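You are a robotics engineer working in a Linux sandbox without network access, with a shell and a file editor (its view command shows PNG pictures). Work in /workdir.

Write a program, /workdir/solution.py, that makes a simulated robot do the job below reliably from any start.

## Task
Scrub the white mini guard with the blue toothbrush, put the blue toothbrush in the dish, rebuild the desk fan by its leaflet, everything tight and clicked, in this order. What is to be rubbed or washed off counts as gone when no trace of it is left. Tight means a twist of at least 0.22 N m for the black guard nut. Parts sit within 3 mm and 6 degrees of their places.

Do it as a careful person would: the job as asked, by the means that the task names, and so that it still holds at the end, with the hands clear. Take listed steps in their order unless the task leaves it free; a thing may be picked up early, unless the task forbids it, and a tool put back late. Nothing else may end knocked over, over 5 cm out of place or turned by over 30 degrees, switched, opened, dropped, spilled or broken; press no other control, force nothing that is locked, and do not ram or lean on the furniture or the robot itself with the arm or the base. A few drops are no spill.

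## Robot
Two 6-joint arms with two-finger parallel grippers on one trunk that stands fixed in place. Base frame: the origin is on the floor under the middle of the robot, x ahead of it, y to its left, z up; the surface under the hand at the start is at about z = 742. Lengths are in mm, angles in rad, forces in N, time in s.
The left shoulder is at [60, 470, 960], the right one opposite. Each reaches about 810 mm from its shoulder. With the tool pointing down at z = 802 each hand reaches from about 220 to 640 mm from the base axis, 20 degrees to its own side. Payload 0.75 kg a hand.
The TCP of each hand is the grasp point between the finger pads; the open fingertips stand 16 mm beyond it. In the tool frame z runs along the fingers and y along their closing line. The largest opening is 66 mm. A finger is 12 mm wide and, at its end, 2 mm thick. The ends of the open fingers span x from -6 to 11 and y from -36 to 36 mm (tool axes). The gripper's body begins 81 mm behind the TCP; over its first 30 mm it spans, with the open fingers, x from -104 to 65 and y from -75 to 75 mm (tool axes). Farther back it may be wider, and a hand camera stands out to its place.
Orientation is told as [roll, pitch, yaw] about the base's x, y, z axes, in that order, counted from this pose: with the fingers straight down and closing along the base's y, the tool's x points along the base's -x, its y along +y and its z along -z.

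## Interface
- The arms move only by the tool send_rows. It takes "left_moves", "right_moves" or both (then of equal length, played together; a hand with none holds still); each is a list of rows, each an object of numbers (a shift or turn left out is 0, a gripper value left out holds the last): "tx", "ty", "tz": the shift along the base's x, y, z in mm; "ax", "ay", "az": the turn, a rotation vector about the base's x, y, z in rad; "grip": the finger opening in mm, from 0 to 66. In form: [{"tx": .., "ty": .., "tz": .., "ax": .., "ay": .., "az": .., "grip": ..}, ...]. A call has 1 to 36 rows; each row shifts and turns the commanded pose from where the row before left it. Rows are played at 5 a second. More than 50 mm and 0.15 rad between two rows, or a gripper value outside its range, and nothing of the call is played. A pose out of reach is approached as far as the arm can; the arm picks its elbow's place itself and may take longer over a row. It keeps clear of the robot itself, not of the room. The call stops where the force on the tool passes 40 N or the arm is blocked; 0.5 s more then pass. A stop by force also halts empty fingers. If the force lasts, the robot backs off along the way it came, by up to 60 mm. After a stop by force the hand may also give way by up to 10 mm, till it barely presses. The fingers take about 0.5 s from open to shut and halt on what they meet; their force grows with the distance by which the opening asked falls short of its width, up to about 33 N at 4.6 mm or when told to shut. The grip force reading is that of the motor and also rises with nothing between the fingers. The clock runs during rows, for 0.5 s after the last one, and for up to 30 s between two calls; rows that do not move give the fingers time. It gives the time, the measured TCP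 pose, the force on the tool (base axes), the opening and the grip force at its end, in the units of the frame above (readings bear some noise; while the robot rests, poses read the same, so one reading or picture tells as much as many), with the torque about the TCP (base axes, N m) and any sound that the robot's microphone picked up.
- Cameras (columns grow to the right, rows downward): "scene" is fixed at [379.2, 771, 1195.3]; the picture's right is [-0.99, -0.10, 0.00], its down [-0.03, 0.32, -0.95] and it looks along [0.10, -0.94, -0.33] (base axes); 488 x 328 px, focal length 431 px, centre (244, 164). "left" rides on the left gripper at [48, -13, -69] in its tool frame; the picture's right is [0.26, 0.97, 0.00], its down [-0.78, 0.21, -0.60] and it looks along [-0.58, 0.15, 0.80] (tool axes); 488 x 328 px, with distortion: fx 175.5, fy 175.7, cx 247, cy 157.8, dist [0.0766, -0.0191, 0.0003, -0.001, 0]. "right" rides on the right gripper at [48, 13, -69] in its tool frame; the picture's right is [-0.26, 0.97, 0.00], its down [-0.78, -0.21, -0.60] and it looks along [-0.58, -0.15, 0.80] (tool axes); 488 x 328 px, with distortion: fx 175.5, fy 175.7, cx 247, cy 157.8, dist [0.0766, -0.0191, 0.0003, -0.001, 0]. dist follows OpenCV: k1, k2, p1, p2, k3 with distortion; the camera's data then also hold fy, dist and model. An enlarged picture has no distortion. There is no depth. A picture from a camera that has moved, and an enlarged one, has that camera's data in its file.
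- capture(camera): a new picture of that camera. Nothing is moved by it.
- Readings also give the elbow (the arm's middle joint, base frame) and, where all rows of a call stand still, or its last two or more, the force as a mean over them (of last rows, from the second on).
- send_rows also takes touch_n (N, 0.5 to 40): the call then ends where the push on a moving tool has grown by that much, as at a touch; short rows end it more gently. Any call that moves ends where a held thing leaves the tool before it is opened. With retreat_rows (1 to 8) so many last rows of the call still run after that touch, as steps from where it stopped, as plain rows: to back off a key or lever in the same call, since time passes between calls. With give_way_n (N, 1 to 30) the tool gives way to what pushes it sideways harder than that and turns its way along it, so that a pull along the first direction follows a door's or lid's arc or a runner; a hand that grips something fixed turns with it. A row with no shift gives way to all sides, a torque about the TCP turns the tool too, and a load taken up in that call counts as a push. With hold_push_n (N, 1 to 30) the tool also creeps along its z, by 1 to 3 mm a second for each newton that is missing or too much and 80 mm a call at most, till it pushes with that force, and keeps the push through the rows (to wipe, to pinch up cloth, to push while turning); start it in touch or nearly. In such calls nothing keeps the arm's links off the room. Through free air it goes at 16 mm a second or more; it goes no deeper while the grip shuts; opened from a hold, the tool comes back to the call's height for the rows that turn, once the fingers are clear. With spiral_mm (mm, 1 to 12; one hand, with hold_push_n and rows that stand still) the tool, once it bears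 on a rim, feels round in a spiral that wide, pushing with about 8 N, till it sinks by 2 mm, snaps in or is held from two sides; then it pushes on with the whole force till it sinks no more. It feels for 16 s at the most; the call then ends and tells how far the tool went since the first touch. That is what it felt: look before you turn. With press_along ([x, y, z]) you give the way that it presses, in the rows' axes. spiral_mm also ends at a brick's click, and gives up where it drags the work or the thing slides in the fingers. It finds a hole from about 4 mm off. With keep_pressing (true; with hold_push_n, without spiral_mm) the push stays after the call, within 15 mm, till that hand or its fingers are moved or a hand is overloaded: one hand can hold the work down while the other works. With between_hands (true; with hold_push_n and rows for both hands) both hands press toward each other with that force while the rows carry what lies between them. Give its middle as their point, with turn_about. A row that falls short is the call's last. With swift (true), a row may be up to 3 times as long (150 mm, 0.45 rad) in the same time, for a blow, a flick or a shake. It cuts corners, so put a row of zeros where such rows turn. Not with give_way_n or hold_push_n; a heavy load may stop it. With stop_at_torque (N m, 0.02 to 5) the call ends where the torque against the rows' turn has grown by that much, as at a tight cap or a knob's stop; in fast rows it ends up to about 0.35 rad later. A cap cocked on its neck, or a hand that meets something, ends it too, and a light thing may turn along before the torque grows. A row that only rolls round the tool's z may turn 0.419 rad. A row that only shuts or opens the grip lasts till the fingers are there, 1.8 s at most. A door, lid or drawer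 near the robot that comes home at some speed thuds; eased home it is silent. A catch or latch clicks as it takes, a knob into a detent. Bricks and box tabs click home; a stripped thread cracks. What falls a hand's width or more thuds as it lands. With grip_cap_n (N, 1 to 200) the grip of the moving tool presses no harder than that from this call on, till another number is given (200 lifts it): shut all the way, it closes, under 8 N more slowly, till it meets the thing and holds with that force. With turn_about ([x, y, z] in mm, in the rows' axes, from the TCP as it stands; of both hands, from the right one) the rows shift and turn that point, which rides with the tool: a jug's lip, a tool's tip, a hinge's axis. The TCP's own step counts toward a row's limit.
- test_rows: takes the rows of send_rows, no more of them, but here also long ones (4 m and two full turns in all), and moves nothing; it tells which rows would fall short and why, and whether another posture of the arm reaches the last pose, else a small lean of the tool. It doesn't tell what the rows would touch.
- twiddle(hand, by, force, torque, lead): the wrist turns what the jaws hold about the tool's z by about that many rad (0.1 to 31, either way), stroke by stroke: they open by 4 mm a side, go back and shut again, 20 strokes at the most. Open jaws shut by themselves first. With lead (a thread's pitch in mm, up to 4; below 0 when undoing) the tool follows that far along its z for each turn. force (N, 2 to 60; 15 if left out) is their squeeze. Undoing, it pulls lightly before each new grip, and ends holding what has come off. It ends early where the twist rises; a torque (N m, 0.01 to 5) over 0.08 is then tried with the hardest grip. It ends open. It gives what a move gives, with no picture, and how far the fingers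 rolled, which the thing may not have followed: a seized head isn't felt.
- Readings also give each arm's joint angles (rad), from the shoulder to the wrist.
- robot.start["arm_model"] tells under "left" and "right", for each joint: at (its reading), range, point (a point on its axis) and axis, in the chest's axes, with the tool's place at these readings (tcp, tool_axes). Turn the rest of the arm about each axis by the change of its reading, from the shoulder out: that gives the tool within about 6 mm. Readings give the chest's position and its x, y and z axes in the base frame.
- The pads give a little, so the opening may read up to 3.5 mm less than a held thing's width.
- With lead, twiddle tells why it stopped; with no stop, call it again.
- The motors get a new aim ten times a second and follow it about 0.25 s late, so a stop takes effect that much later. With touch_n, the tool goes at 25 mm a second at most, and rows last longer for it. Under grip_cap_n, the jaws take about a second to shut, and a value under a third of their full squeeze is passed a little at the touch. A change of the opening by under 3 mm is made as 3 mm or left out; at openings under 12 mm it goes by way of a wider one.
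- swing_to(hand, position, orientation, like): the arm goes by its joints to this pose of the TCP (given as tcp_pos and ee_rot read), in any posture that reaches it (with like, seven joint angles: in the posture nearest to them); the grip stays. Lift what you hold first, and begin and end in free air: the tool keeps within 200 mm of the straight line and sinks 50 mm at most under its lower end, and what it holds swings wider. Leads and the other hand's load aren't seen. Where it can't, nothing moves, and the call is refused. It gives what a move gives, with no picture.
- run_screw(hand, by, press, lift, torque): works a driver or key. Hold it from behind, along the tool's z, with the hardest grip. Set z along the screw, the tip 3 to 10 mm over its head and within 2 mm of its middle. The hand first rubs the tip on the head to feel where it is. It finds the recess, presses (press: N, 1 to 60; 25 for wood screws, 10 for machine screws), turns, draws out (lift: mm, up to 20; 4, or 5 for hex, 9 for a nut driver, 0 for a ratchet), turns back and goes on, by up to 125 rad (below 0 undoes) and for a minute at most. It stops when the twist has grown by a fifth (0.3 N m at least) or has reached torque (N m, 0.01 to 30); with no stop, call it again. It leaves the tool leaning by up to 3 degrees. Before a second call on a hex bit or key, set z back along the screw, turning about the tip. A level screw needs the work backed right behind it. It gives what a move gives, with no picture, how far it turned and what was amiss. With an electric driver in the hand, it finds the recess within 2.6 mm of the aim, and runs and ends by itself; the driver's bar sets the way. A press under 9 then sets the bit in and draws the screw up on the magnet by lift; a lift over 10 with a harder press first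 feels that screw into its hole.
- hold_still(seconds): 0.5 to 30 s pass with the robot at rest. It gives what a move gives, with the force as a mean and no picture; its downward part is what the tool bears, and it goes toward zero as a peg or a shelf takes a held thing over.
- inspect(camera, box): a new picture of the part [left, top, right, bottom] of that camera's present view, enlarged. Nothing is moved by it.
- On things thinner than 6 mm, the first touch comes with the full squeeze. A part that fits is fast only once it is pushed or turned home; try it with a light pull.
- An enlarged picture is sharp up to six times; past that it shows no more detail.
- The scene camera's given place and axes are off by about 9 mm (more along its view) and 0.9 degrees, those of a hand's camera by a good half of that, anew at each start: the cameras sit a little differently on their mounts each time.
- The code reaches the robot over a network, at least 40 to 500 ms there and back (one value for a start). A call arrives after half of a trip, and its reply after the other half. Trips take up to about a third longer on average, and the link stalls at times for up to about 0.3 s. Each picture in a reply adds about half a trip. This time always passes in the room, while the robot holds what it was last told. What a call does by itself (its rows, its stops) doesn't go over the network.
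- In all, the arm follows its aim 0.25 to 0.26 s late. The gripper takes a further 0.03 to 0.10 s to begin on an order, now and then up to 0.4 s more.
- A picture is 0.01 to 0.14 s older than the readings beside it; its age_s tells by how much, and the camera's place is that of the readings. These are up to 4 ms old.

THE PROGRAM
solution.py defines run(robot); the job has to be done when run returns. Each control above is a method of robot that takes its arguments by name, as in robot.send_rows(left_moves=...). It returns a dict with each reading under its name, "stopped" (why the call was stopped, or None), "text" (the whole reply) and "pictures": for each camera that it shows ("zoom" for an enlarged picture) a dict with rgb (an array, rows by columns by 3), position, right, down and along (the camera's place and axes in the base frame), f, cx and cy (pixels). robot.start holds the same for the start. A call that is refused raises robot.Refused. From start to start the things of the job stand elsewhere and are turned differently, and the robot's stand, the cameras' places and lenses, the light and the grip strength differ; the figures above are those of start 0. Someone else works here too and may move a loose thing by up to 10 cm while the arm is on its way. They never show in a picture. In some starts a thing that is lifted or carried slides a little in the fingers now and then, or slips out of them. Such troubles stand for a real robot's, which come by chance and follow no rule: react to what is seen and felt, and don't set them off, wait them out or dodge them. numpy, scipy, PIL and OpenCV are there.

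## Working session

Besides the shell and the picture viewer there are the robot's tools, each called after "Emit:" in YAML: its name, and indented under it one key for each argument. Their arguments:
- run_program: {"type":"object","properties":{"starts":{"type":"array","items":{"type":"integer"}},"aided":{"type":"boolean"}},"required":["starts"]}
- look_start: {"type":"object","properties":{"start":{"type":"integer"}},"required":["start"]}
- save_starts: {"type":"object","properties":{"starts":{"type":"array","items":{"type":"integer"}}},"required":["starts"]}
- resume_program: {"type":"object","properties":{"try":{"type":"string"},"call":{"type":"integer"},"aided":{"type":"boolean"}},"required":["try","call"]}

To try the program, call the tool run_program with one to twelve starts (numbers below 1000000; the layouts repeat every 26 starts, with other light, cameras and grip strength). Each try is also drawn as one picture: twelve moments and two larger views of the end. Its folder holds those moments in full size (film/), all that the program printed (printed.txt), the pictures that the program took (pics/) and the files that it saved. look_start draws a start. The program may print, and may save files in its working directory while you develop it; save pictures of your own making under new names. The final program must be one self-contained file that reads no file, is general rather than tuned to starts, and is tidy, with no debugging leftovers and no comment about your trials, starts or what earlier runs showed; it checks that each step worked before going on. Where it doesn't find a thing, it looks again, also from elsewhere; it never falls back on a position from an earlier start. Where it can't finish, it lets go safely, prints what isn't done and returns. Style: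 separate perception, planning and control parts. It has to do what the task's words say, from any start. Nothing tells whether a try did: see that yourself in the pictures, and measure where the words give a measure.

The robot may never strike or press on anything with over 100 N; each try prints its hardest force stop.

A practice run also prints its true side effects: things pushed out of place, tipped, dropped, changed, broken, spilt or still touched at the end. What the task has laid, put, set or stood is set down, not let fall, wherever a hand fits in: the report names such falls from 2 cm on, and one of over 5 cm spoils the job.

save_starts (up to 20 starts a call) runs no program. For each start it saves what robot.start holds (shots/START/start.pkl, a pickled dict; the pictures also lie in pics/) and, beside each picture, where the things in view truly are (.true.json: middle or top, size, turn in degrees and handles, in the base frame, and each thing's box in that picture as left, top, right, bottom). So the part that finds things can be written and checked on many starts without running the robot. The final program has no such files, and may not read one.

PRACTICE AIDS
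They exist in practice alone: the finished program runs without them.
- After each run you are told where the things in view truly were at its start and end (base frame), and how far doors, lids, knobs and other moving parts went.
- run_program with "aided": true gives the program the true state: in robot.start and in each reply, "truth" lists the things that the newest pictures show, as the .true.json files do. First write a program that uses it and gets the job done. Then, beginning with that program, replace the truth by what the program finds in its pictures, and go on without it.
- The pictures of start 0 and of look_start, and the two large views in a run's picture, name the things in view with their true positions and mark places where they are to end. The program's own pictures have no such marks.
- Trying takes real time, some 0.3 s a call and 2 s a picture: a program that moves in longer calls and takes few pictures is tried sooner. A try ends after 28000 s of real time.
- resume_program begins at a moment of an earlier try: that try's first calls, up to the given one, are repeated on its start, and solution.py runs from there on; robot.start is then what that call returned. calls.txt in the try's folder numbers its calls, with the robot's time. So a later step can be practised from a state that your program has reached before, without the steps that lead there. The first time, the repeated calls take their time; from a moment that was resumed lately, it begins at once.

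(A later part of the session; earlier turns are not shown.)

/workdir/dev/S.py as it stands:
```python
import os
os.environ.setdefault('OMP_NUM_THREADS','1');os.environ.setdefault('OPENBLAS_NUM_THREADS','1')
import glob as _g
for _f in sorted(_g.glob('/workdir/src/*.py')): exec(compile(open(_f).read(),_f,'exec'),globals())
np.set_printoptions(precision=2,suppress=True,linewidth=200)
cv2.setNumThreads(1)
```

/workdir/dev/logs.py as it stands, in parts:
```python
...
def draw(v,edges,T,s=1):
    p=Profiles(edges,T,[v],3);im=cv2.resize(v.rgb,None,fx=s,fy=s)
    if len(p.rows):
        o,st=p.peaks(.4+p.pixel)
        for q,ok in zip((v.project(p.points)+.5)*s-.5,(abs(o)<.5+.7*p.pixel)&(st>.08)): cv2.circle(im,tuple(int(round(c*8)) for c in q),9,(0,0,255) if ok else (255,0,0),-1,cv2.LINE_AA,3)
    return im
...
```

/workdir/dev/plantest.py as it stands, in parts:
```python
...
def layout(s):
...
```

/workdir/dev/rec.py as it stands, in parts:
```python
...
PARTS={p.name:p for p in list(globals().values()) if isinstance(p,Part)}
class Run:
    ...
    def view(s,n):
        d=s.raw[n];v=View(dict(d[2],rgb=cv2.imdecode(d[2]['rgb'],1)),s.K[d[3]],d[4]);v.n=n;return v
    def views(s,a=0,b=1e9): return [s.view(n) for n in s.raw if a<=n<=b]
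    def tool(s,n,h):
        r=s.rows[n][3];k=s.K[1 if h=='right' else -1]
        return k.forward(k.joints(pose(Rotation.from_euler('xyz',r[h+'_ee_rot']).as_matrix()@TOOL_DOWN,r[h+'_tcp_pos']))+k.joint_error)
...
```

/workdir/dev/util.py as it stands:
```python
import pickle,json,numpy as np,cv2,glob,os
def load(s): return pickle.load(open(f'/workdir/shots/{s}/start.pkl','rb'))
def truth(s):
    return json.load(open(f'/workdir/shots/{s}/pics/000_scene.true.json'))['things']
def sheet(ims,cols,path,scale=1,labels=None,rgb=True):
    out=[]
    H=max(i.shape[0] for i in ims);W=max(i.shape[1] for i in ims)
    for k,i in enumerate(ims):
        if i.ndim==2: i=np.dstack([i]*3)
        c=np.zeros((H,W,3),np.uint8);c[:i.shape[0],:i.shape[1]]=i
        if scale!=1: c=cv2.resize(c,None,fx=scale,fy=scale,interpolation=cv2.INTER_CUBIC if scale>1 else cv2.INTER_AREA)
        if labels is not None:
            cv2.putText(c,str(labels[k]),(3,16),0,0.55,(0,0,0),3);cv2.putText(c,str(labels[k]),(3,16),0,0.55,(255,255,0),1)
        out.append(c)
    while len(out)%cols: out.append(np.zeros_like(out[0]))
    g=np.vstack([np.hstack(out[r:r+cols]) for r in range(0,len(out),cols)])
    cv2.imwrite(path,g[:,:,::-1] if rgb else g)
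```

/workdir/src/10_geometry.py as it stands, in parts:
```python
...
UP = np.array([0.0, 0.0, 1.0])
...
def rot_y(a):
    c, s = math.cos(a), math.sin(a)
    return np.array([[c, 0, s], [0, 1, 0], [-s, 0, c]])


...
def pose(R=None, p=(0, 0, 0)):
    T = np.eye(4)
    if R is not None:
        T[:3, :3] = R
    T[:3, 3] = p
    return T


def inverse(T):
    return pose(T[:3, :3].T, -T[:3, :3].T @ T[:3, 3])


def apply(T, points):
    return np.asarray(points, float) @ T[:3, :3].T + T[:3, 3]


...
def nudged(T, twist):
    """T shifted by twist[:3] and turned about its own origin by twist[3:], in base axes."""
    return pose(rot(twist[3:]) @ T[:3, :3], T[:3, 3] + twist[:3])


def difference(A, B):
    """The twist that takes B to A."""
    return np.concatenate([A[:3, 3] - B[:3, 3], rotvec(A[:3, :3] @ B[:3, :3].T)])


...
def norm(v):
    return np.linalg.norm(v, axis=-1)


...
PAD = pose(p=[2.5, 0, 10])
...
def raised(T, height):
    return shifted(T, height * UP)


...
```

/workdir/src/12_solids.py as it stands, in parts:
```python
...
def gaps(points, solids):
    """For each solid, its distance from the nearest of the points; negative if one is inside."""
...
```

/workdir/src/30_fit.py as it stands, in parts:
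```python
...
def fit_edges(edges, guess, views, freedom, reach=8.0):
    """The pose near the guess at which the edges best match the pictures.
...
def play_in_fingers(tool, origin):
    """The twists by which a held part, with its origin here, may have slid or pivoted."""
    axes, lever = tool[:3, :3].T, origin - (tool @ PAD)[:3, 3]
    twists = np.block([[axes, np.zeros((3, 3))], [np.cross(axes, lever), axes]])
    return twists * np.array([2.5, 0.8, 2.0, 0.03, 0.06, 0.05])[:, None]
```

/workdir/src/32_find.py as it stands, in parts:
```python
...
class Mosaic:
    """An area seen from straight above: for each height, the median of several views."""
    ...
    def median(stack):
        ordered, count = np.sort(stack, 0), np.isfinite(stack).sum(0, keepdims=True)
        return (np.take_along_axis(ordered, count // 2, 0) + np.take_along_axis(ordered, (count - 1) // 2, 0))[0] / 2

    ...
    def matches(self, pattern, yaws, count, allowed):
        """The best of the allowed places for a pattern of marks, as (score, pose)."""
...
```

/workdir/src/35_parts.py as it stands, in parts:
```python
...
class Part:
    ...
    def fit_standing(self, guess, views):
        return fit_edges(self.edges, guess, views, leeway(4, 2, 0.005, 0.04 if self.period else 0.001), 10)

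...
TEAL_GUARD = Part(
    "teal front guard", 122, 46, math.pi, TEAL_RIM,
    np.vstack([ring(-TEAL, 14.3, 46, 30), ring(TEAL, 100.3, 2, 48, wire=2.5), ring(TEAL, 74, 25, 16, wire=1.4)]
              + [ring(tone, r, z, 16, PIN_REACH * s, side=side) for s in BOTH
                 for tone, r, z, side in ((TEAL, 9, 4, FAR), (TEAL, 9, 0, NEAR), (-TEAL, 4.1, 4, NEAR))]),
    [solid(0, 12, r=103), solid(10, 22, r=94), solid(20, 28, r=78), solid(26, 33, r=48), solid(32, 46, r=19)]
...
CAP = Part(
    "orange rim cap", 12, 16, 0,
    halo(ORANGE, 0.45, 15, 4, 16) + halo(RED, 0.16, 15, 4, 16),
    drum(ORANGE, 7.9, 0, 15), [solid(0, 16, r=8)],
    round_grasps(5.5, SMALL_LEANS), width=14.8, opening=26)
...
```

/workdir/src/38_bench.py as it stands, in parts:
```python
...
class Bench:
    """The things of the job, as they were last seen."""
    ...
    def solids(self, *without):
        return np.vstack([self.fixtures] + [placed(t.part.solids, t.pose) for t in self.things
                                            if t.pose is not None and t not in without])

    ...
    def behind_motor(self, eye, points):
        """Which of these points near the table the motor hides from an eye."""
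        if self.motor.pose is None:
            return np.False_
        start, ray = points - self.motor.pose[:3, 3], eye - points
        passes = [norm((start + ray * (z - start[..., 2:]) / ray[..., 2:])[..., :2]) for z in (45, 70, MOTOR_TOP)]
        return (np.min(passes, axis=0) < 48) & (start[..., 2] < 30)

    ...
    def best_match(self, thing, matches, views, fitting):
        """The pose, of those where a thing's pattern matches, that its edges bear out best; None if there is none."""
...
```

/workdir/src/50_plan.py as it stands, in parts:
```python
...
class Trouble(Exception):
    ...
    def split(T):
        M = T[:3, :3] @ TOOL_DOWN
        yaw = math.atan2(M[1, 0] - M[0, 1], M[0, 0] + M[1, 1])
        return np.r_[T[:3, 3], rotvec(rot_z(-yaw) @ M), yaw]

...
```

```bash
cd /workdir/dev; cat plantest.py | head -30; cat > an52.py <<'E'
"""cap candidates on saved first surveys"""
from rec import *
from plantest import layout
import pickle
out={}
for r in sys.argv[1:]:
    R=Run(r);V=R.views(0,74);wide,nar=[v for v in V if v.lens.dist is not None],[v for v in V if v.lens.dist is None]
    tr=layout(int(r.split('start')[1])%26)
    b=Bench();m=Mosaic(wide,*Bench.AREA,742.,b.behind_motor)
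    for t in b.things[:-2]:
        t.pose=b.best_match(t,m.matches(t.part.pattern,t.part.yaws,2,b.on_mat),nar,t.part.fit_standing)
    o=[];S_=b.solids()
    for s,T in m.matches(CAP.pattern,[0.],8,b.on_mat):
        cl=[v for v in nar if not b.behind_motor(v.eye,apply(T,16*UP))] or nar
        f=CAP.fit_standing(T,cl);true=min(norm((f.pose-c.pose)[:2,3]) for c in tr.caps)<10
        o.append('%s%d/%d,g%d'%('*' if true else '',100*s,100*f.share,gaps(apply(f.pose,[[0,0,2],[0,0,8]]),S_).min()))
    print(r,*o,flush=True)
E
ls ../runs | grep -E '^(027|037|040|041|046|050|056)' | tr '\n' ' '
```

```text
from logs import *
import sys,time
def layout(s):
    T={}
    for d in (s,s+26):
      for f in glob.glob(f'/workdir/shots/{d}/pics/000_*.true.json'):
        for t in json.load(open(f))['things']:
            if 'centre' in t and all(norm(np.subtract(t['centre'][:2],o[:2]))>8 for o in T.get(t['name'],[])): T.setdefault(t['name'],[]).append((*t['centre'][:2],math.radians(t.get('yaw',0))))
    b=Bench();te=T['teal front guard'][0];d=T.get('dish',[(te[0]-350,te[1]-10,0)])[0];S=lambda t,a=0:b.standing(t,t[2]+a)
    b.motor.pose=b.standing([d[0]+120,d[1]+25]);b.dish.pose=b.standing(d,math.pi/2);b.teal.pose=S(te,math.pi/2);b.white.pose=S(T['white mini guard'][0],math.pi/2)
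    b.brush.pose=S(T['blue toothbrush'][0],math.pi);b.impeller.pose=S(T['yellow impeller'][0]);b.nut.pose=S(T['black guard nut'][0])
    for c,t in zip(b.caps,T['orange rim cap']+[(497,-85,0)]): c.pose=S(t)
    b.furnish();return b
if __name__=='__main__':
  K={h:Kinematics(h) for h in SIDES};PARK={h:pose(tool_rotation(0),[290,-440*K[h].sign,1000]) for h in SIDES}
  for s in map(int,sys.argv[1:]):
    b=layout(s);P=Planner(b,K);M=raised(b.motor.pose,MOTOR_TOP);t0=time.time();out=[]
    def do(t,leg,tag):
        k=K[leg.side];g=leg.grasp.tool;pts=np.vstack([hand_points(t.part.width),apply(inverse(g),outline(t.part.solids))])
        r0=route(k,PARK[leg.side],backed(leg.start@g,45),hand_points(t.part.opening),b.solids(),742)
        r=route(k,leg.start@g,raised(leg.end@g,20),pts,b.solids(t),742);room=min(gaps(apply(T,pts),b.solids(t)).min() for l in r for T in l)
        out.append(f"{tag}{leg.side[0].upper()}{leg.cost:.0f}/{math.acos(-g[2,2]):.1f}/z{max(T[2,3] for l in r for T in l)-742:.0f}"+(f'/room{room:.0f}' if room<5 and t is not b.brush else '')+('/side' if len(r)>3 else '')+(f'@{leg.end[0,3]-M[0,3]:.0f},{leg.end[1,3]-M[1,3]:.0f}' if leg.end[2,3]<750 and t is not b.brush else ''));t.pose=leg.end
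    try:
        sc=[P.stroke('left',HEAD_GRASP.tool,k)[0] for k in range(8)];out.append('scrub%.0f'%max(sc))
        do(b.brush,P.next_leg(b.brush,b.dish.pose@pose(rot_y(-.07),[0,0,-3]))[0],'B')
        cover=np.vstack([placed(WHITE_GUARD.solids,M),placed(TEAL_GUARD.solids,raised(M,38))])
        seats={b.white:M,b.nut:raised(M,10),b.impeller:raised(M,21),b.teal:raised(M,38),b.caps[0]:M@pose(p=[113,0,42]),b.caps[1]:M@pose(p=[-113,0,42])}
        for t in (*b.caps,b.nut):
            leg=P.clearing_leg(t,seats[t],cover)
            if leg: do(t,leg,'x'+t.part.name[-3])
027_start1 027_start14 037_start28 037_start29 037_start33 037_start40 040_start40 040_start43 041_start41 041_start42 041_start44 046_start55 046_start56 046_start57 046_start59 046_start60 046_start72 050_start79 050_start81 050_start82 050_start85 050_start95 050_start99 056_start104 056_start105 056_start106 056_start107 056_start108 056_start109 056_start111 056_start121 
```

```bash
cd /workdir/dev; export OMP_NUM_THREADS=1 OPENBLAS_NUM_THREADS=1; (timeout 560 python3 an52.py 027_start1 027_start14 037_start28 037_start29 037_start33 037_start40 040_start43 041_start41 041_start42 041_start44 046_start55 046_start56 046_start57 046_start59 046_start60 > /tmp/a.txt 2>&1 &  timeout 560 python3 an52.py 046_start72 050_start79 050_start81 050_start82 050_start85 050_start95 050_start99 056_start104 056_start105 056_start106 056_start107 056_start108 056_start109 056_start111 056_start121 > /tmp/b.txt 2>&1; wait); cat /tmp/a.txt /tmp/b.txt
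```

```text
027_start1 *98/91,g42 *97/88,g41 56/43,g-1 55/31,g17 54/28,g16 52/29,g17 51/14,g8 51/37,g71
027_start14 *89/92,g26 *72/81,g17 *72/93,g26 *71/80,g17 59/26,g7 58/41,g-9 56/16,g13 55/48,g0
037_start28 *94/88,g33 *92/91,g42 62/40,g-2 59/50,g-9 57/34,g-2 55/27,g17 55/27,g1 54/45,g13
037_start29 *99/89,g24 *94/95,g44 66/24,g18 64/42,g-1 59/25,g17 56/28,g19 56/20,g19 53/36,g-10
037_start33 *85/85,g31 *84/84,g33 59/22,g-4 58/40,g-5 53/30,g11 51/18,g11 48/17,g9 47/18,g11
037_start40 *89/84,g17 *87/94,g26 56/36,g-5 54/14,g14 50/21,g10 49/16,g7 49/40,g-8 49/46,g0
040_start43 *93/90,g44 *90/87,g50 65/37,g-1 57/16,g-2 55/27,g16 55/26,g8 53/48,g-10 52/20,g5
041_start41 *95/87,g75 *76/88,g18 62/49,g-9 *62/86,g18 50/27,g-4 50/40,g-8 50/25,g8 49/26,g11
041_start42 *68/96,g26 *68/93,g33 58/22,g3 58/42,g-9 56/41,g-2 52/25,g4 *51/94,g33 51/24,g8
041_start44 *98/96,g43 *87/93,g58 56/40,g-2 52/30,g-2 49/17,g1 48/15,g14 48/43,g-9 47/23,g16
046_start55 *99/92,g25 *98/94,g44 66/24,g17 60/42,g-1 58/22,g18 58/30,g17 56/21,g19 53/18,g27
046_start56 *89/96,g49 74/24,g18 *73/87,g35 67/41,g0 59/25,g18 57/31,g-6 55/43,g-8 54/50,g17
046_start57 *78/91,g36 *61/94,g52 61/42,g-8 60/40,g-1 59/18,g0 58/35,g9 54/21,g14 54/21,g3
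046_start59 *89/86,g32 *88/86,g32 82/21,g-5 55/42,g-4 54/41,g-1 52/28,g-1 52/26,g4 51/21,g8
046_start60 *99/65,g26 *91/87,g8 *63/55,g9 51/23,g-5 51/45,g-9 49/17,g30 48/29,g12 47/25,g7
046_start72 *99/93,g57 *99/82,g9 52/16,g4 51/41,g-8 49/40,g-1 49/25,g17 48/17,g8 48/20,g7
050_start79 *99/94,g42 *98/89,g41 62/33,g67 55/41,g-1 53/25,g14 53/32,g15 51/22,g16 50/16,g5
050_start81 *99/90,g26 *93/94,g44 66/26,g17 66/20,g18 64/40,g-1 58/20,g18 57/28,g7 56/32,g17
050_start82 *99/87,g35 *95/94,g49 68/23,g18 65/37,g0 62/23,g19 59/26,g19 52/49,g18 51/17,g8
050_start85 *79/84,g32 *74/85,g32 73/22,g-5 59/42,g-6 52/14,g12 50/39,g-1 48/15,g8 48/18,g9
050_start95 *93/89,g49 *93/92,g44 62/43,g-1 58/16,g7 55/39,g18 55/22,g17 51/41,g-9 50/18,g4
050_start99 *97/96,g69 *86/83,g22 64/42,g-1 55/48,g-9 54/27,g16 53/30,g12 53/23,g9 52/19,g2
056_start104 *96/95,g51 *90/96,g49 58/38,g-1 52/36,g-10 51/17,g14 51/33,g11 50/16,g12 49/18,g8
056_start105 *82/90,g42 *79/96,g42 57/25,g16 56/42,g0 55/39,g15 55/18,g5 54/35,g67 52/23,g17
056_start106 75/43,g-1 *73/83,g34 62/52,g-8 58/27,g5 57/22,g2 *55/85,g41 54/19,g13 54/26,g-6
056_start107 *94/87,g25 *88/94,g44 66/25,g19 66/26,g18 65/41,g-1 62/33,g18 58/18,g2 58/24,g19
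056_start108 *91/94,g48 *89/85,g34 71/21,g18 68/42,g0 65/24,g18 64/37,g16 55/31,g21 55/14,g21
056_start109 *98/96,g35 *95/97,g53 56/14,g15 55/40,g9 54/38,g-8 52/29,g-1 51/15,g8 48/16,g7
056_start111 *83/82,g33 *81/82,g31 63/19,g-6 59/33,g-9 54/22,g-2 50/39,g-1 50/15,g14 50/24,g11
056_start121 *77/91,g44 *73/83,g50 64/43,g-1 56/46,g-9 55/18,g0 52/27,g15 52/20,g6 50/21,g8
```

```bash
cd /workdir; cat runs/0{46,50,56}_*/trace.txt | awk '$3=="fit"{split($6,a,"/"); k=$4" "$5; n[k]++; v[k]=v[k]" "a[1]} END{for(k in n) print k, v[k]}' | python3 -c "
import sys,numpy as np
for l in sorted(sys.stdin):
    p=l.split();x=np.sort(np.array(p[2:],float));print(p[0],p[1],len(x),x[:6],np.median(x))
"
```

```text
black best_match 8 [0.59 0.61 0.63 0.71 0.72 0.79] 0.715
black check_grasp 40 [0.8  0.81 0.82 0.83 0.84 0.85] 0.93
black find 7 [0.29 0.67 0.74 0.76 0.82 0.86] 0.76
black fit_tumbled 6 [0.67 0.73 0.8  0.9  0.91 0.93] 0.8500000000000001
black measure 37 [0.9  0.91 0.92 0.92 0.93 0.93] 0.96
black pick 22 [0.05 0.58 0.67 0.75 0.77 0.87] 0.97
black take 21 [0.58 0.68 0.82 0.82 0.83 0.85] 0.9
black take_stock 8 [0.33 0.35 0.72 0.74 0.76 0.89] 0.75
blue best_match 8 [0.87 0.9  0.91 0.93 0.95 0.95] 0.94
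blue check_grasp 214 [0.14 0.15 0.17 0.17 0.19 0.19] 0.81
blue find 24 [0.32 0.34 0.43 0.44 0.46 0.47] 0.655
blue fit_tumbled 81 [0.35 0.36 0.37 0.37 0.38 0.38] 0.48
blue measure 18 [0.23 0.67 0.75 0.79 0.93 0.94] 0.96
blue pick 61 [0.17 0.86 0.87 0.87 0.88 0.88] 0.99
blue search 13 [0.36 0.38 0.38 0.5  0.53 0.56] 0.57
blue take 60 [0.83 0.85 0.88 0.88 0.9  0.9 ] 1.0
blue take_stock 9 [0.87 0.88 0.92 0.92 0.96 0.98] 0.96
dish best_match 8 [0.59 0.69 0.7  0.82 0.84 0.85] 0.83
dish find 7 [0.56 0.67 0.76 0.83 0.84 0.87] 0.83
dish stow_brush 18 [0.5  0.55 0.58 0.63 0.71 0.74] 0.825
dish take_stock 7 [0.35 0.7  0.77 0.81 0.84 0.86] 0.81
motor best_match 8 [0.72 0.75 0.78 0.81 0.82 0.82] 0.815
motor find 6 [0.75 0.81 0.83 0.83 0.83 0.84] 0.83
motor measure 32 [0.69 0.7  0.71 0.71 0.74 0.74] 0.77
motor take_stock 6 [0.75 0.75 0.8  0.8  0.83 0.85] 0.8
orange best_match 30 [0.27 0.43 0.43 0.53 0.82 0.82] 0.91
orange check_grasp 70 [0.   0.76 0.76 0.76 0.83 0.84] 1.0
orange find 28 [0.25 0.25 0.42 0.43 0.43 0.84] 0.895
orange fit_tumbled 58 [0.14 0.17 0.2  0.2  0.2  0.22] 0.535
orange pick 58 [0.   0.   0.   0.66 0.75 0.82] 1.0
orange take 50 [0.59 0.59 0.61 0.61 0.64 0.64] 1.0
orange take_stock 31 [0.23 0.23 0.25 0.41 0.41 0.41] 0.9
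teal best_match 8 [0.52 0.59 0.6  0.66 0.67 0.69] 0.665
teal check_grasp 108 [0.21 0.22 0.22 0.23 0.23 0.23] 0.355
teal find 13 [0.58 0.65 0.69 0.69 0.7  0.73] 0.73
teal fit_tumbled 4 [0.79 0.8  0.85 0.86] 0.825
teal measure 11 [0.78 0.78 0.79 0.81 0.82 0.82] 0.82
teal pick 21 [0.6  0.76 0.77 0.8  0.81 0.84] 0.88
teal take 21 [0.5  0.68 0.72 0.73 0.75 0.76] 0.86
teal take_stock 6 [0.63 0.67 0.67 0.69 0.7  0.73] 0.6799999999999999
white best_match 8 [0.9  0.92 0.93 0.94 0.95 0.95] 0.945
white check_grasp 158 [0.28 0.28 0.29 0.29 0.29 0.3 ] 0.88
white dusty_sectors 53 [0.93 0.93 0.93 0.93 0.93 0.94] 0.98
white find 7 [0.89 0.9  0.93 0.95 0.96 0.96] 0.95
white fit_tumbled 10 [0.98 0.98 0.98 0.98 0.98 0.98] 0.98
white look_for_dust 85 [0.85 0.86 0.86 0.86 0.87 0.87] 0.97
white measure 46 [0.82 0.83 0.85 0.85 0.86 0.86] 0.915
white pick 119 [0.22 0.24 0.29 0.83 0.84 0.85] 0.93
white search 1 [0.98] 0.98
white take 116 [0.81 0.82 0.83 0.84 0.84 0.84] 0.9
white take_stock 6 [0.9  0.94 0.95 0.96 0.96 0.96] 0.955
yellow best_match 9 [0.44 0.69 0.77 0.79 0.8  0.81] 0.8
yellow check_grasp 36 [0.81 0.94 0.98 0.98 0.98 0.98] 1.0
yellow find 20 [0.19 0.2  0.22 0.23 0.24 0.25] 0.73
yellow pick 20 [0.98 0.98 0.98 0.99 0.99 0.99] 0.995
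yellow take 20 [0.96 0.96 0.98 0.98 0.98 0.98] 0.99
yellow take_stock 20 [0.19 0.21 0.23 0.23 0.25 0.33] 0.75
```

```bash
cd /workdir; grep -h examined runs/0{50,55,56}_*/trace.txt | cut -c1-110; grep -n "orange\|!!" runs/056_start106/trace.txt | tail -40 | cut -c1-130
```

```text
121 156    examined blue toothbrush 0.99 [ 617.7 -258.3  730.7] yaw -3.14 roll 0.02 tilt 0.11
168 230    examined blue toothbrush 0.87 [ 614. -275.  746.] yaw -2.95 roll -1.53 tilt 1.53
204 299    examined blue toothbrush 0.63 [ 481.8 -261.5  773.4] yaw 0.04 roll -2.18 tilt 2.18
241 359    examined blue toothbrush 0.99 [ 478.7 -239.8  741.4] yaw 0.07 roll 0.00 tilt 0.01
284 439    examined blue toothbrush 0.86 [ 623.2 -230.2  769.4] yaw 2.81 roll -3.10 tilt 3.10
323 509    examined blue toothbrush 0.47 [ 471.2 -250.4  759. ] yaw -0.01 roll 1.04 tilt 1.04
364 580    examined blue toothbrush 0.88 [ 482.1 -255.   745.5] yaw -0.03 roll 1.58 tilt 1.58
400 638    examined blue toothbrush 0.92 [ 618.4 -224.9  744.1] yaw -0.65 roll 1.43 tilt 1.43
439 701    examined blue toothbrush 0.80 [ 304.2 -280.4  744.4] yaw 2.56 roll 1.36 tilt 1.36
477 776    examined blue toothbrush 0.99 [ 478.1 -236.   741.4] yaw 0.03 roll 0.08 tilt 0.08
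801 1347    examined teal front guard 0.86 [ 673.4 -128.6  740.6] yaw 1.57 roll 0.00 tilt 0.00
922 1510    examined orange rim cap 1.00 [ 542.2 -261.4  739.7] yaw 0.01 roll -0.01 tilt 0.01
965 1569    examined orange rim cap 1.00 [ 533.4 -266.9  740.4] yaw -0.00 roll 0.01 tilt 0.02
1166 1988    examined orange rim cap 0.74 [361.  352.9 746. ] yaw -0.01 roll -0.02 tilt 0.04
267 527    examined white mini guard 0.98 [417.7 143.7 742.4] yaw 1.05 roll -0.00 tilt 0.00
530 840    examined white mini guard 0.99 [397.    0.6 742.9] yaw 2.22 roll 0.00 tilt 0.01
607 939    examined black guard nut 0.93 [274.2 -62.  742. ] yaw 0.00 roll -0.02 tilt 0.03
916 1366    examined orange rim cap 1.00 [272.3  19.2 741.5] yaw 0.00 roll -0.00 tilt 0.00
427 924    examined blue toothbrush 0.88 [ 393.9 -214.5  740.5] yaw -1.71 roll -0.04 tilt 0.06
486 787    examined orange rim cap 0.44 [348.8 175.7 734.2] yaw 0.01 roll 0.13 tilt 0.19
292:1019 1782   fit orange pick 1.00/1.0 at [ 562.5 -226.9  741.6] d -0.5 -0.1 -0.4 /0 -0 -0
293:1021 1785   fit orange take 1.00/1.0 at [ 562.3 -226.9  741.3] d -0.2 -0.0 -0.2 /-0 -0 -0
297:1031 1801   fit orange check_grasp 0.96/1.0 at [556.5 -88.8 906.2] d 1.0 2.0 1.9 /27 -22 -16
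300:1044 1816   fit orange check_grasp 1.00/1.0 at [555.9 -90.  878.1] d 0.9 -1.1 -2.8 /-14 63 0
305:1054 1828 pick orange rim cap left cost 9 lean 0.60 [434.2 180.4 739.1] -> [329.1 -94.  878.6]
306:1061 1840   fit orange pick 0.00/1.0 at [434.2 180.4 739.1] d -0.0 -0.0 -0.0 /0 -0 -0
307:1061 1840 !! Trying to click the near rim cap on: the orange rim cap is not where it was.
310:1083 1870   fit orange fit_tumbled 0.20/1.0 at [336.1 304.1 806.6] d 0.4 -0.3 0.0 /-19 -17 -0
311:1083 1870   fit orange fit_tumbled 0.20/1.0 at [335.3 304.3 806.3] d 0.1 -3.6 0.9 /-0 -0 -0
312:1083 1870   fit orange fit_tumbled 0.23/1.0 at [337.1 304.2 806.7] d 0.6 -0.1 0.1 /-7 -11 -0
313:1083 1870   fit orange fit_tumbled 0.22/1.0 at [335.1 304.4 806.1] d 0.2 -3.5 1.4 /-0 -0 -0
314:1083 1870   fit orange fit_tumbled 0.23/1.0 at [337.  304.1 806.7] d 0.6 -0.1 0.1 /-7 -11 -0
315:1083 1870   fit orange fit_tumbled 0.23/1.0 at [335.2 304.4 806.1] d 0.2 -3.4 1.3 /-0 -0 0
316:1083 1870   fit orange fit_tumbled 0.22/1.0 at [336.6 304.1 806.7] d 0.1 -0.1 0.1 /-9 -15 -0
317:1083 1870   fit orange fit_tumbled 0.20/1.0 at [336.  304.2 806. ] d 0.9 -3.7 1.1 /0 -0 -0
318:1083 1870   fit orange fit_tumbled 0.17/1.0 at [314.7 267.2 880.1] d 2.0 4.3 4.8 /-54 -12 0
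319:1083 1870   fit orange fit_tumbled 0.14/1.0 at [314.7 269.5 879.3] d 4.2 1.0 1.3 /-0 0 0
320:1083 1870   fit orange fit_tumbled 0.31/1.0 at [504.8 323.2 824.8] d -0.3 -0.6 0.2 /-31 7 -0
321:1083 1870   fit orange fit_tumbled 0.26/1.0 at [499.2 314.  820.4] d 0.2 -4.3 -1.6 /-0 0 0
322:1083 1870   fit orange fit_tumbled 0.31/1.0 at [504.9 323.3 824.8] d -0.3 -0.6 0.1 /-31 6 -0
323:1083 1870   fit orange fit_tumbled 0.30/1.0 at [504.7 323.6 824. ] d 5.5 5.2 1.5 /-0 0 -0
324:1160 1968   fit orange fit_tumbled 0.50/0.9 at [560.6 -98.6 876.5] d -5.4 7.3 5.5 /-120 -96 1
325:1160 1968   fit orange fit_tumbled 0.47/1.0 at [561.4 -99.4 874.8] d 9.8 -2.8 3.4 /-0 0 -0
326:1160 1968   fit orange fit_tumbled 0.68/1.0 at [361.4 354.4 739.8] d -1.8 -10.9 5.3 /-64 47 -0
327:1160 1968   fit orange fit_tumbled 0.59/1.0 at [363.3 354.4 738.5] d 0.8 -1.6 5.7 /-0 -0 -0
328:1160 1968   fit orange fit_tumbled 0.67/0.9 at [309.4 356.1 738.4] d -0.5 -1.5 0.5 /21 53 -2
329:1160 1968   fit orange fit_tumbled 0.59/1.0 at [309.9 358.4 742. ] d 1.0 5.0 8.6 /-0 -0 -0
330:1160 1968   fit orange fit_tumbled 0.66/0.9 at [309.4 356.5 738.5] d -0.5 -2.0 1.2 /16 41 -1
331:1160 1968   fit orange fit_tumbled 0.45/1.0 at [310.2 353.9 732.5] d 0.4 -0.2 -0.3 /0 -0 0
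332:1160 1968   fit orange fit_tumbled 0.64/1.0 at [ 823.5 -153.6  795.6] d 0.7 -0.6 -0.1 /-42 11 0
333:1160 1968   fit orange fit_tumbled 0.60/1.0 at [ 826.5 -153.8  794.1] d 1.2 0.3 5.6 /-0 0 0
334:1166 1988   fit orange fit_tumbled 0.74/1.0 at [361.  352.9 746. ] d -0.9 0.7 0.3 /47 60 -0
335:1166 1988   fit orange fit_tumbled 0.45/1.0 at [361.7 352.3 740.9] d 0.2 -2.1 1.0 /0 0 -0
336:1166 1988    examined orange rim cap 0.74 [361.  352.9 746. ] yaw -0.01 roll -0.02 tilt 0.04
337:1166 1988 !! Trying to click the near rim cap on: no hand can bring the orange rim cap to its place.
339:1167 1992 !! Trying to click the near rim cap on: no hand can bring the orange rim cap to its place.
341:1168 1996 !! Trying to click the near rim cap on: no hand can bring the orange rim cap to its place.
343:1169 2000 !! Trying to click the near rim cap on: no hand can bring the orange rim cap to its place.
345:1169 2000 !! Trying to click the near rim cap on: no hand can bring the orange rim cap to its place.
347:1169 2000 !! Trying to click the near rim cap on: no hand can bring the orange rim cap to its place.
```

```bash
cd /workdir; for r in runs/056_*; do echo $r; grep -E "grasp \[|   rub|pick blue|===== (put|scrub)" $r/trace.txt | awk '/grasp/{n=split($0,a,"spots"); m=gsub(/[0-9]+\./,"",a[2]); sub(/.*grasp /,"",a[1]); printf " %s#%d", a[1], m; next} /rub/{printf "r"; next} /pick blue/{printf " PICK"; next} {printf " <%s>", $2} END{print ""}' | sed 's/  */ /g; s/\[ /[/g'; done
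```

```text
runs/056_start104
r PICK [-0.2 -0.4 -1.3] -0.00 #9rrrrr [-0.2 -0.5 -1.7] 0.10 #4rr [-1. -0.3 -2.2] 0.17 #2r [-1.1 -0.4 -2.5] 0.23 #1r <586>
runs/056_start105
r PICK [-0.7 -0.1 -0.7] 0.02 #9rrrr [-1.7 -0.2 -2.5] 0.27 #5r [-2. -0.1 -2.3] 0.34 #4 PICK [-1.4 -0.1 0.7] 0.08 #4rrr [-2.6 -0.2 -0. ] 0.29 #1 PICK [-1.1 -0.2 -2.8] 0.09 #1r <723>
runs/056_start106
r PICK [0.2 -0.2 -4.8] 0.03 #9 PICK [0.2 0.4 -5.4] 0.03 #9 PICK [0.9 0.3 -4.7] 0.03 #9 PICK [-1.5 0.5 -2. ] 0.04 #9rrrr [-3.6 0.4 -4.1] 0.34 #5 PICK [-1.7 0.4 -4.1] 0.03 #5 PICK [0.8 -0.5 -3.2] 0.02 #5rr [-1.5 -0.2 -4.7] 0.18 #3 PICK [0.1 -0.2 -4.1] 0.03 #3 PICK [-1.4 0.3 -3. ] 0.04 #3rr [-0.8 0.1 -4.2] 0.14 #1 PICK [0.8 -0.2 -4.3] 0.03 #1 PICK [-1.5 0.1 -2.8] 0.03 #1r <1181>
runs/056_start107
r PICK [0.1 -0.3 -1.5] -0.06 #9rrr [-0.1 -0.3 -2.2] 0.03 #6rr [-0.3 -0.3 -2.5] 0.09 #4 [-0.4 -0.3 -2.6] 0.10 #4rrr [-1.1 -0.2 -3.2] 0.22 #1r <800>
runs/056_start108
r PICK [-0.4 -0. 2.4] -0.12 #9rrrr [-0.2 -0.1 1.3] -0.09 #5r [-0.6 -0.3 1.4] 0.00 #4rrr [-1. -0.4 0.1] 0.14 #1r <596>
runs/056_start109
r PICK [2.4 -0.2 3.7] 0.01 #9rrrr [1.2 -0.5 2. ] 0.41 #5 PICK [0.9 -0. -3.8] 0.06 #5rr [2.7 -0.3 -6. ] 0.07 #3 PICK [0.7 -0.2 0.1] 0.02 #3rr [0.8 -0.3 0.1] 0.08 #1r <611>
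runs/056_start111
r PICK [1.1 0.3 -2.8] 0.00 #9rrrrr [0.7 0.2 -4.3] 0.19 #4 PICK [-1.4 0.3 -2.7] 0.02 #4rr [-2.4 0.9 -3.9] 0.15 #2r [-2.8 1.4 -3.9] 0.23 #2rr <794> PICK
runs/056_start121
r PICK PICK [-0.1 0.2 1.2] 0.02 #9rrr [-0.5 0.1 -0.5] 0.31 #6 PICK [1.3 -0.2 -2.2] 0.02 #6rr [0.8 -0.4 -2.4] 0.10 #4rrr [0. 0.1 -3. ] 0.13 #1r <664>
```

```bash
cd /workdir; for r in runs/0{46,50,56}_*; do grep -E "pick teal|teal check_grasp" $r/trace.txt | python3 -c "
import sys,itertools
L=[l.split() for l in sys.stdin];o=[]
for n,g in itertools.groupby(L,lambda p:(p[0],p[2])):
    g=list(g)
    if n[1]=='pick': o.append('| %s %s'%(g[0][6],g[0][10]));continue
    s=[float(p[5].split('/')[0]) for p in g];b=max(g,key=lambda p:p[5]);o.append('%s:%.2f(%d,first %.2f) d %s'%(n[0],max(s),len(s),s[0],' '.join(b[-6:])))
if o:print('$r'[5:],*o)
"; done
```

```text
046_start57 | right 0.60 855:0.77(1,first 0.77) d -0.5 1.0 -0.3 /-16 -12 2 864:0.76(1,first 0.76) d 0.3 -0.1 -0.0 /-10 -10 1
046_start59 | right 0.90 896:0.41(9,first 0.41) d 1.1 -5.8 0.1 /-116 1 44 900:0.38(9,first 0.29) d 3.1 -0.4 -0.9 /-8 -53 14
046_start60 | right 0.44 692:0.78(1,first 0.78) d 0.7 -1.1 0.5 /11 3 4 699:0.76(1,first 0.76) d -0.2 0.1 0.5 /8 5 -2
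046_start72 | right 0.45 774:0.86(1,first 0.86) d -0.3 0.7 0.8 /-0 -2 -1 780:0.81(1,first 0.81) d -0.1 0.3 -0.4 /2 2 -0
050_start79 | right 0.90 | right 0.30 806:0.83(1,first 0.83) d -0.7 0.3 -0.2 /-1 -8 -19 811:0.84(1,first 0.84) d -0.2 -0.0 -0.1 /-3 7 1
050_start82 | right 0.90
050_start85 | right 0.90 | right 0.60 848:0.68(1,first 0.68) d 1.5 -0.6 -0.3 /0 -6 -46 855:0.63(9,first 0.62) d -4.8 0.8 -0.1 /21 118 -2 860:0.65(9,first 0.63) d 5.0 -1.3 -0.2 /-27 -120 -1 868:0.73(1,first 0.73) d -0.4 -0.0 0.3 /-6 -0 6 877:0.74(1,first 0.74) d 0.8 0.2 -0.6 /-2 -13 -2 888:0.71(1,first 0.71) d 0.7 -0.7 0.2 /2 -4 4 893:0.62(9,first 0.57) d 1.7 -0.4 -0.5 /-8 -33 -28 896:0.60(9,first 0.60) d -0.1 1.3 -0.0 /15 2 -6 907:0.62(9,first 0.61) d 3.5 2.3 -0.3 /66 -91 -6 | right 0.61 938:0.75(1,first 0.75) d 0.2 -0.5 0.3 /-4 -1 2 946:0.74(1,first 0.74) d 0.4 -0.4 -0.0 /-8 -8 -21
050_start99 | right 0.90
056_start104 | right 0.46 693:0.74(1,first 0.74) d -0.5 -0.2 -0.1 /18 15 -4 701:0.71(1,first 0.71) d 0.1 0.3 0.1 /9 -1 11
056_start105 | right 0.70 | right 0.60 825:0.62(9,first 0.62) d 0.6 -1.3 -0.7 /-8 -3 -7 833:0.70(1,first 0.70) d -0.3 -0.1 0.2 /5 4 3
056_start106 | right 0.89 997:0.83(1,first 0.83) d 0.6 -0.2 0.9 /1 -5 1 1005:0.75(1,first 0.75) d -0.8 0.6 0.0 /2 5 0
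056_start107 | right 0.90 756:0.79(1,first 0.79) d -0.5 0.1 0.3 /4 10 5 766:0.74(1,first 0.74) d -0.1 -0.3 0.2 /-5 2 -4
056_start108 | right 0.90 657:0.87(1,first 0.87) d -0.4 1.5 3.7 /3 -5 5 | left 0.60 688:0.71(1,first 0.71) d 0.3 -0.8 0.3 /-1 -10 -9 696:0.71(1,first 0.71) d -0.6 0.6 -0.5 /-6 -3 -0
056_start109 | right 0.45 827:0.79(1,first 0.79) d -0.2 0.7 0.1 /24 13 -2 834:0.73(1,first 0.73) d 0.1 -0.3 0.2 /0 -0 -1
056_start121 | right 0.89 777:0.87(1,first 0.87) d 1.0 -0.2 0.5 /17 -12 -0 | left 0.60 809:0.35(9,first 0.35) d -1.1 1.2 -0.1 /-6 14 11
```

```bash
cd /workdir/dev; grep -n -A22 "pick teal front guard left" ../runs/056_start121/trace.txt | cut -c1-150 | grep -v "teal check" ; python3 - <<'E'
from rec import *
ims=[]
for r,n in (('056_start121',809),('056_start108',688)):
    R=Run(r);F=[f for f in R.fits if f[1]==n];f=F[0];v=R.view(f[4][0]);k=700/v.rgb.shape[1];print(v.rgb.shape)
    ims+=[cv2.resize(v.rgb,None,fx=k,fy=k),draw(v,TEAL_GUARD.edges,f[7],k)]
sheet(ims,2,'/workdir/v/a.png')
E
```

```text
235:789 1242 pick teal front guard left cost 2 lean 0.60 [329.9 205.1 741.5] -> [449.4 -44.5 873.7]
236-796 1256   fit teal pick 0.77/0.7 at [329.1 206.3 741.7] d -0.8 1.2 0.3 /-2 6 2
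237-799 1258   fit teal take 0.72/0.7 at [329.5 206.5 741.8] d 0.4 0.2 0.0 /-2 -1 -4
238-802 1262   settle 2 0.6 -0.4 -0.6 /4 -4 3
239-803 1263   took 36.2
240-804 1264 fit_on
250-809 1273 !! Trying to mount the teal guard: the teal front guard does not sit in the fingers as it should.
251-809 1273 recover
252-810 1274 set_down
253-812 1279 ** send_rows stopped in row 13 (left hand): the held thing left the tool; the commanded pose is now the measured one None
254-812 1279 !! Trying to mount the teal guard: the left hand was stopped: stopped in row 13 (left hand): the held thing left the tool; the commanded 
255-812 1279 recover
256-813 1280 search
257-914 1384 !! Trying to mount the teal guard: the teal front guard can't be found.
(327, 488, 3)
(327, 488, 3)
```

View /workdir/v/a.png

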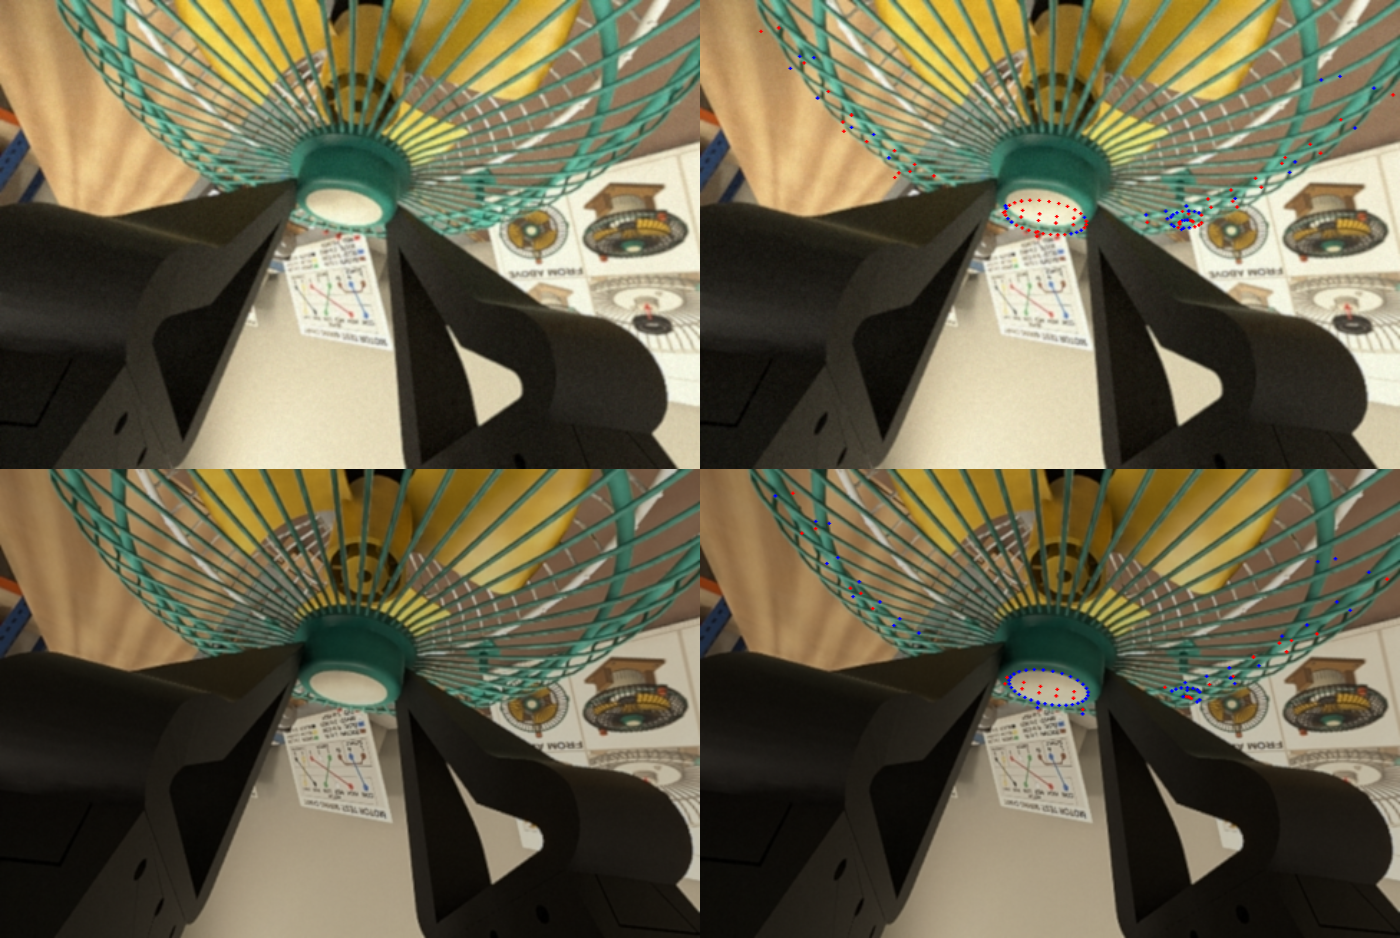

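```bash
cd /workdir/dev; cat > an53.py <<'E'
"""low-share check_grasp cases with more guesses"""
from rec import *
import itertools as it
for r in sys.argv[1:]:
    R=Run(r)
    for n,g in it.groupby([f for f in R.fits if f[9]=='check_grasp'],lambda f:f[1]):
        g=list(g);best=max(f[8] for f in g)
        if best>0.66: continue
        f=g[0];V=[R.view(m) for m in f[4]];tool=V[-1].tool;pad=tool@PAD;P=PARTS[f[2]];o=[]
        for slide,pivot in it.product((0,3,6,9),(0,.12,-.12,.24,-.24)):
            G=raised(pad@pose(rot_y(pivot))@inverse(pad)@f[3],-slide)
            x=fit_edges(P.edges,G,V,play_in_fingers(tool,G[:3,3]),12);o.append((round(x.share,2),slide,pivot,difference(x.pose,f[3])*[1,1,1,1e3,1e3,1e3]))
        o.sort(key=lambda a:-a[0]);print(r,n,f[2][:5],'was %.2f'%best,[a[:3] for a in o[:5]],o[0][3].round(0),flush=True)
E
export OMP_NUM_THREADS=1 OPENBLAS_NUM_THREADS=1; (timeout 500 python3 an53.py 056_start121 056_start106 056_start105 056_start111 > /tmp/a.txt 2>&1 & timeout 500 python3 an53.py 046_start59 050_start85 056_start107 056_start109 > /tmp/b.txt 2>&1; wait); cat /tmp/a.txt /tmp/b.txt
```

```text
056_start121 127 blue  was 0.65 [(0.69, 3, 0), (0.67, 3, 0.12), (0.66, 0, 0.12), (0.65, 0, 0), (0.64, 6, 0)] [ 1.  1.  1.  3. -4.  8.]
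056_start121 515 white was 0.41 [(0.97, 6, 0), (0.97, 6, -0.12), (0.97, 9, 0), (0.97, 9, -0.12), (0.96, 3, 0)] [  1.  -3. -11. -68.  18. -43.]
056_start121 809 teal  was 0.35 [(0.65, 6, 0), (0.65, 6, -0.12), (0.64, 3, 0), (0.62, 3, 0.12), (0.5, 6, 0.12)] [  1.  -1.  -5.  -3. -17. -45.]
056_start106 638 white was 0.42 [(0.41, 0, -0.12), (0.37, 0, 0), (0.34, 3, 0.12), (0.33, 9, 0.24), (0.31, 0, 0.24)] [  2.  -2.   8.  31. -66. -37.]
056_start105 825 teal  was 0.62 [(0.63, 0, -0.12), (0.62, 0, 0), (0.58, 3, 0), (0.57, 0, 0.12), (0.45, 3, -0.12)] [  1.  -2.  -0. -28.  -9.  19.]
056_start111 329 blue  was 0.65 [(0.8, 0, 0.12), (0.79, 0, 0.24), (0.72, 6, 0.12), (0.72, 6, 0.24), (0.71, 3, 0.12)] [ -3.  -5. -11. -74. 134. -38.]
046_start59 896 teal  was 0.41 [(0.52, 3, 0), (0.5, 6, 0), (0.49, 3, 0.12), (0.4, 3, 0.24), (0.39, 3, -0.24)] [ -2.   1.  -4. -13.  -7.  -8.]
046_start59 900 teal  was 0.38 [(0.53, 6, -0.12), (0.49, 3, 0), (0.49, 3, 0.12), (0.43, 6, 0), (0.42, 3, -0.12)] [   2.   -2.   -4.  -15.  -44. -125.]
050_start85 855 teal  was 0.63 [(0.63, 0, -0.12), (0.62, 0, 0), (0.59, 0, 0.12), (0.44, 0, 0.24), (0.41, 3, 0)] [ 0. -0.  0. -3.  0. -2.]
050_start85 860 teal  was 0.65 [(0.66, 0, -0.12), (0.65, 0, 0.12), (0.63, 0, 0), (0.63, 3, 0), (0.39, 3, -0.24)] [ 0. -0. -0. -5. -9. 10.]
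050_start85 893 teal  was 0.62 [(0.62, 0, 0.12), (0.58, 0, 0.24), (0.57, 3, 0.12), (0.56, 0, 0), (0.5, 3, -0.12)] [ -3.   1.  -1.  18.  85. -27.]
050_start85 896 teal  was 0.60 [(0.6, 0, 0), (0.59, 0, 0.12), (0.51, 0, -0.12), (0.4, 3, 0), (0.4, 6, 0)] [-0.  1. -0. 15.  3. -5.]
050_start85 907 teal  was 0.62 [(0.63, 0, 0.12), (0.61, 0, 0), (0.58, 0, -0.12), (0.58, 3, 0), (0.42, 6, 0)] [-0. -1. -0. -9.  2. -7.]
```

```bash
cd /workdir/dev; python3 - <<'E'
from rec import *
import time
ims=[]
for r,n in (('056_start106',638),('046_start59',896)):
    R=Run(r);f=[f for f in R.fits if f[1]==n][0];V=[R.view(m) for m in f[4]];tool=V[-1].tool;P=PARTS[f[2]];rng=np.random.default_rng(0);o=[];t=time.time()
    for i in range(80):
        G=nudged(f[3],rng.normal(size=6)*2@play_in_fingers(tool,f[3][:3,3]))
        x=fit_edges(P.edges,G,V,play_in_fingers(tool,G[:3,3]),12);o.append((round(x.share,2),i,x.pose))
    o.sort(key=lambda a:-a[0]);print(r,[a[:2] for a in o[:8]],(difference(o[0][2],f[3])*[1,1,1,1e3,1e3,1e3]).round(),(time.time()-t)/80)
    ims+=[draw(V[0],P.edges,o[0][2],700/V[0].rgb.shape[1])]
sheet(ims,2,'/workdir/v/a.png')
E
```

```text
056_start106 [(0.65, 17), (0.65, 30), (0.58, 0), (0.57, 64), (0.55, 34), (0.53, 53), (0.51, 48), (0.5, 15)] [  3.  -8.   7.  60. -67. -90.] 0.03449093401432037
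046_start59 [(0.51, 54), (0.46, 20), (0.45, 57), (0.45, 58), (0.45, 74), (0.44, 75), (0.43, 10), (0.41, 55)] [ -2.   1.  -4. -13.  -8.  -7.] 0.029412314295768738
```

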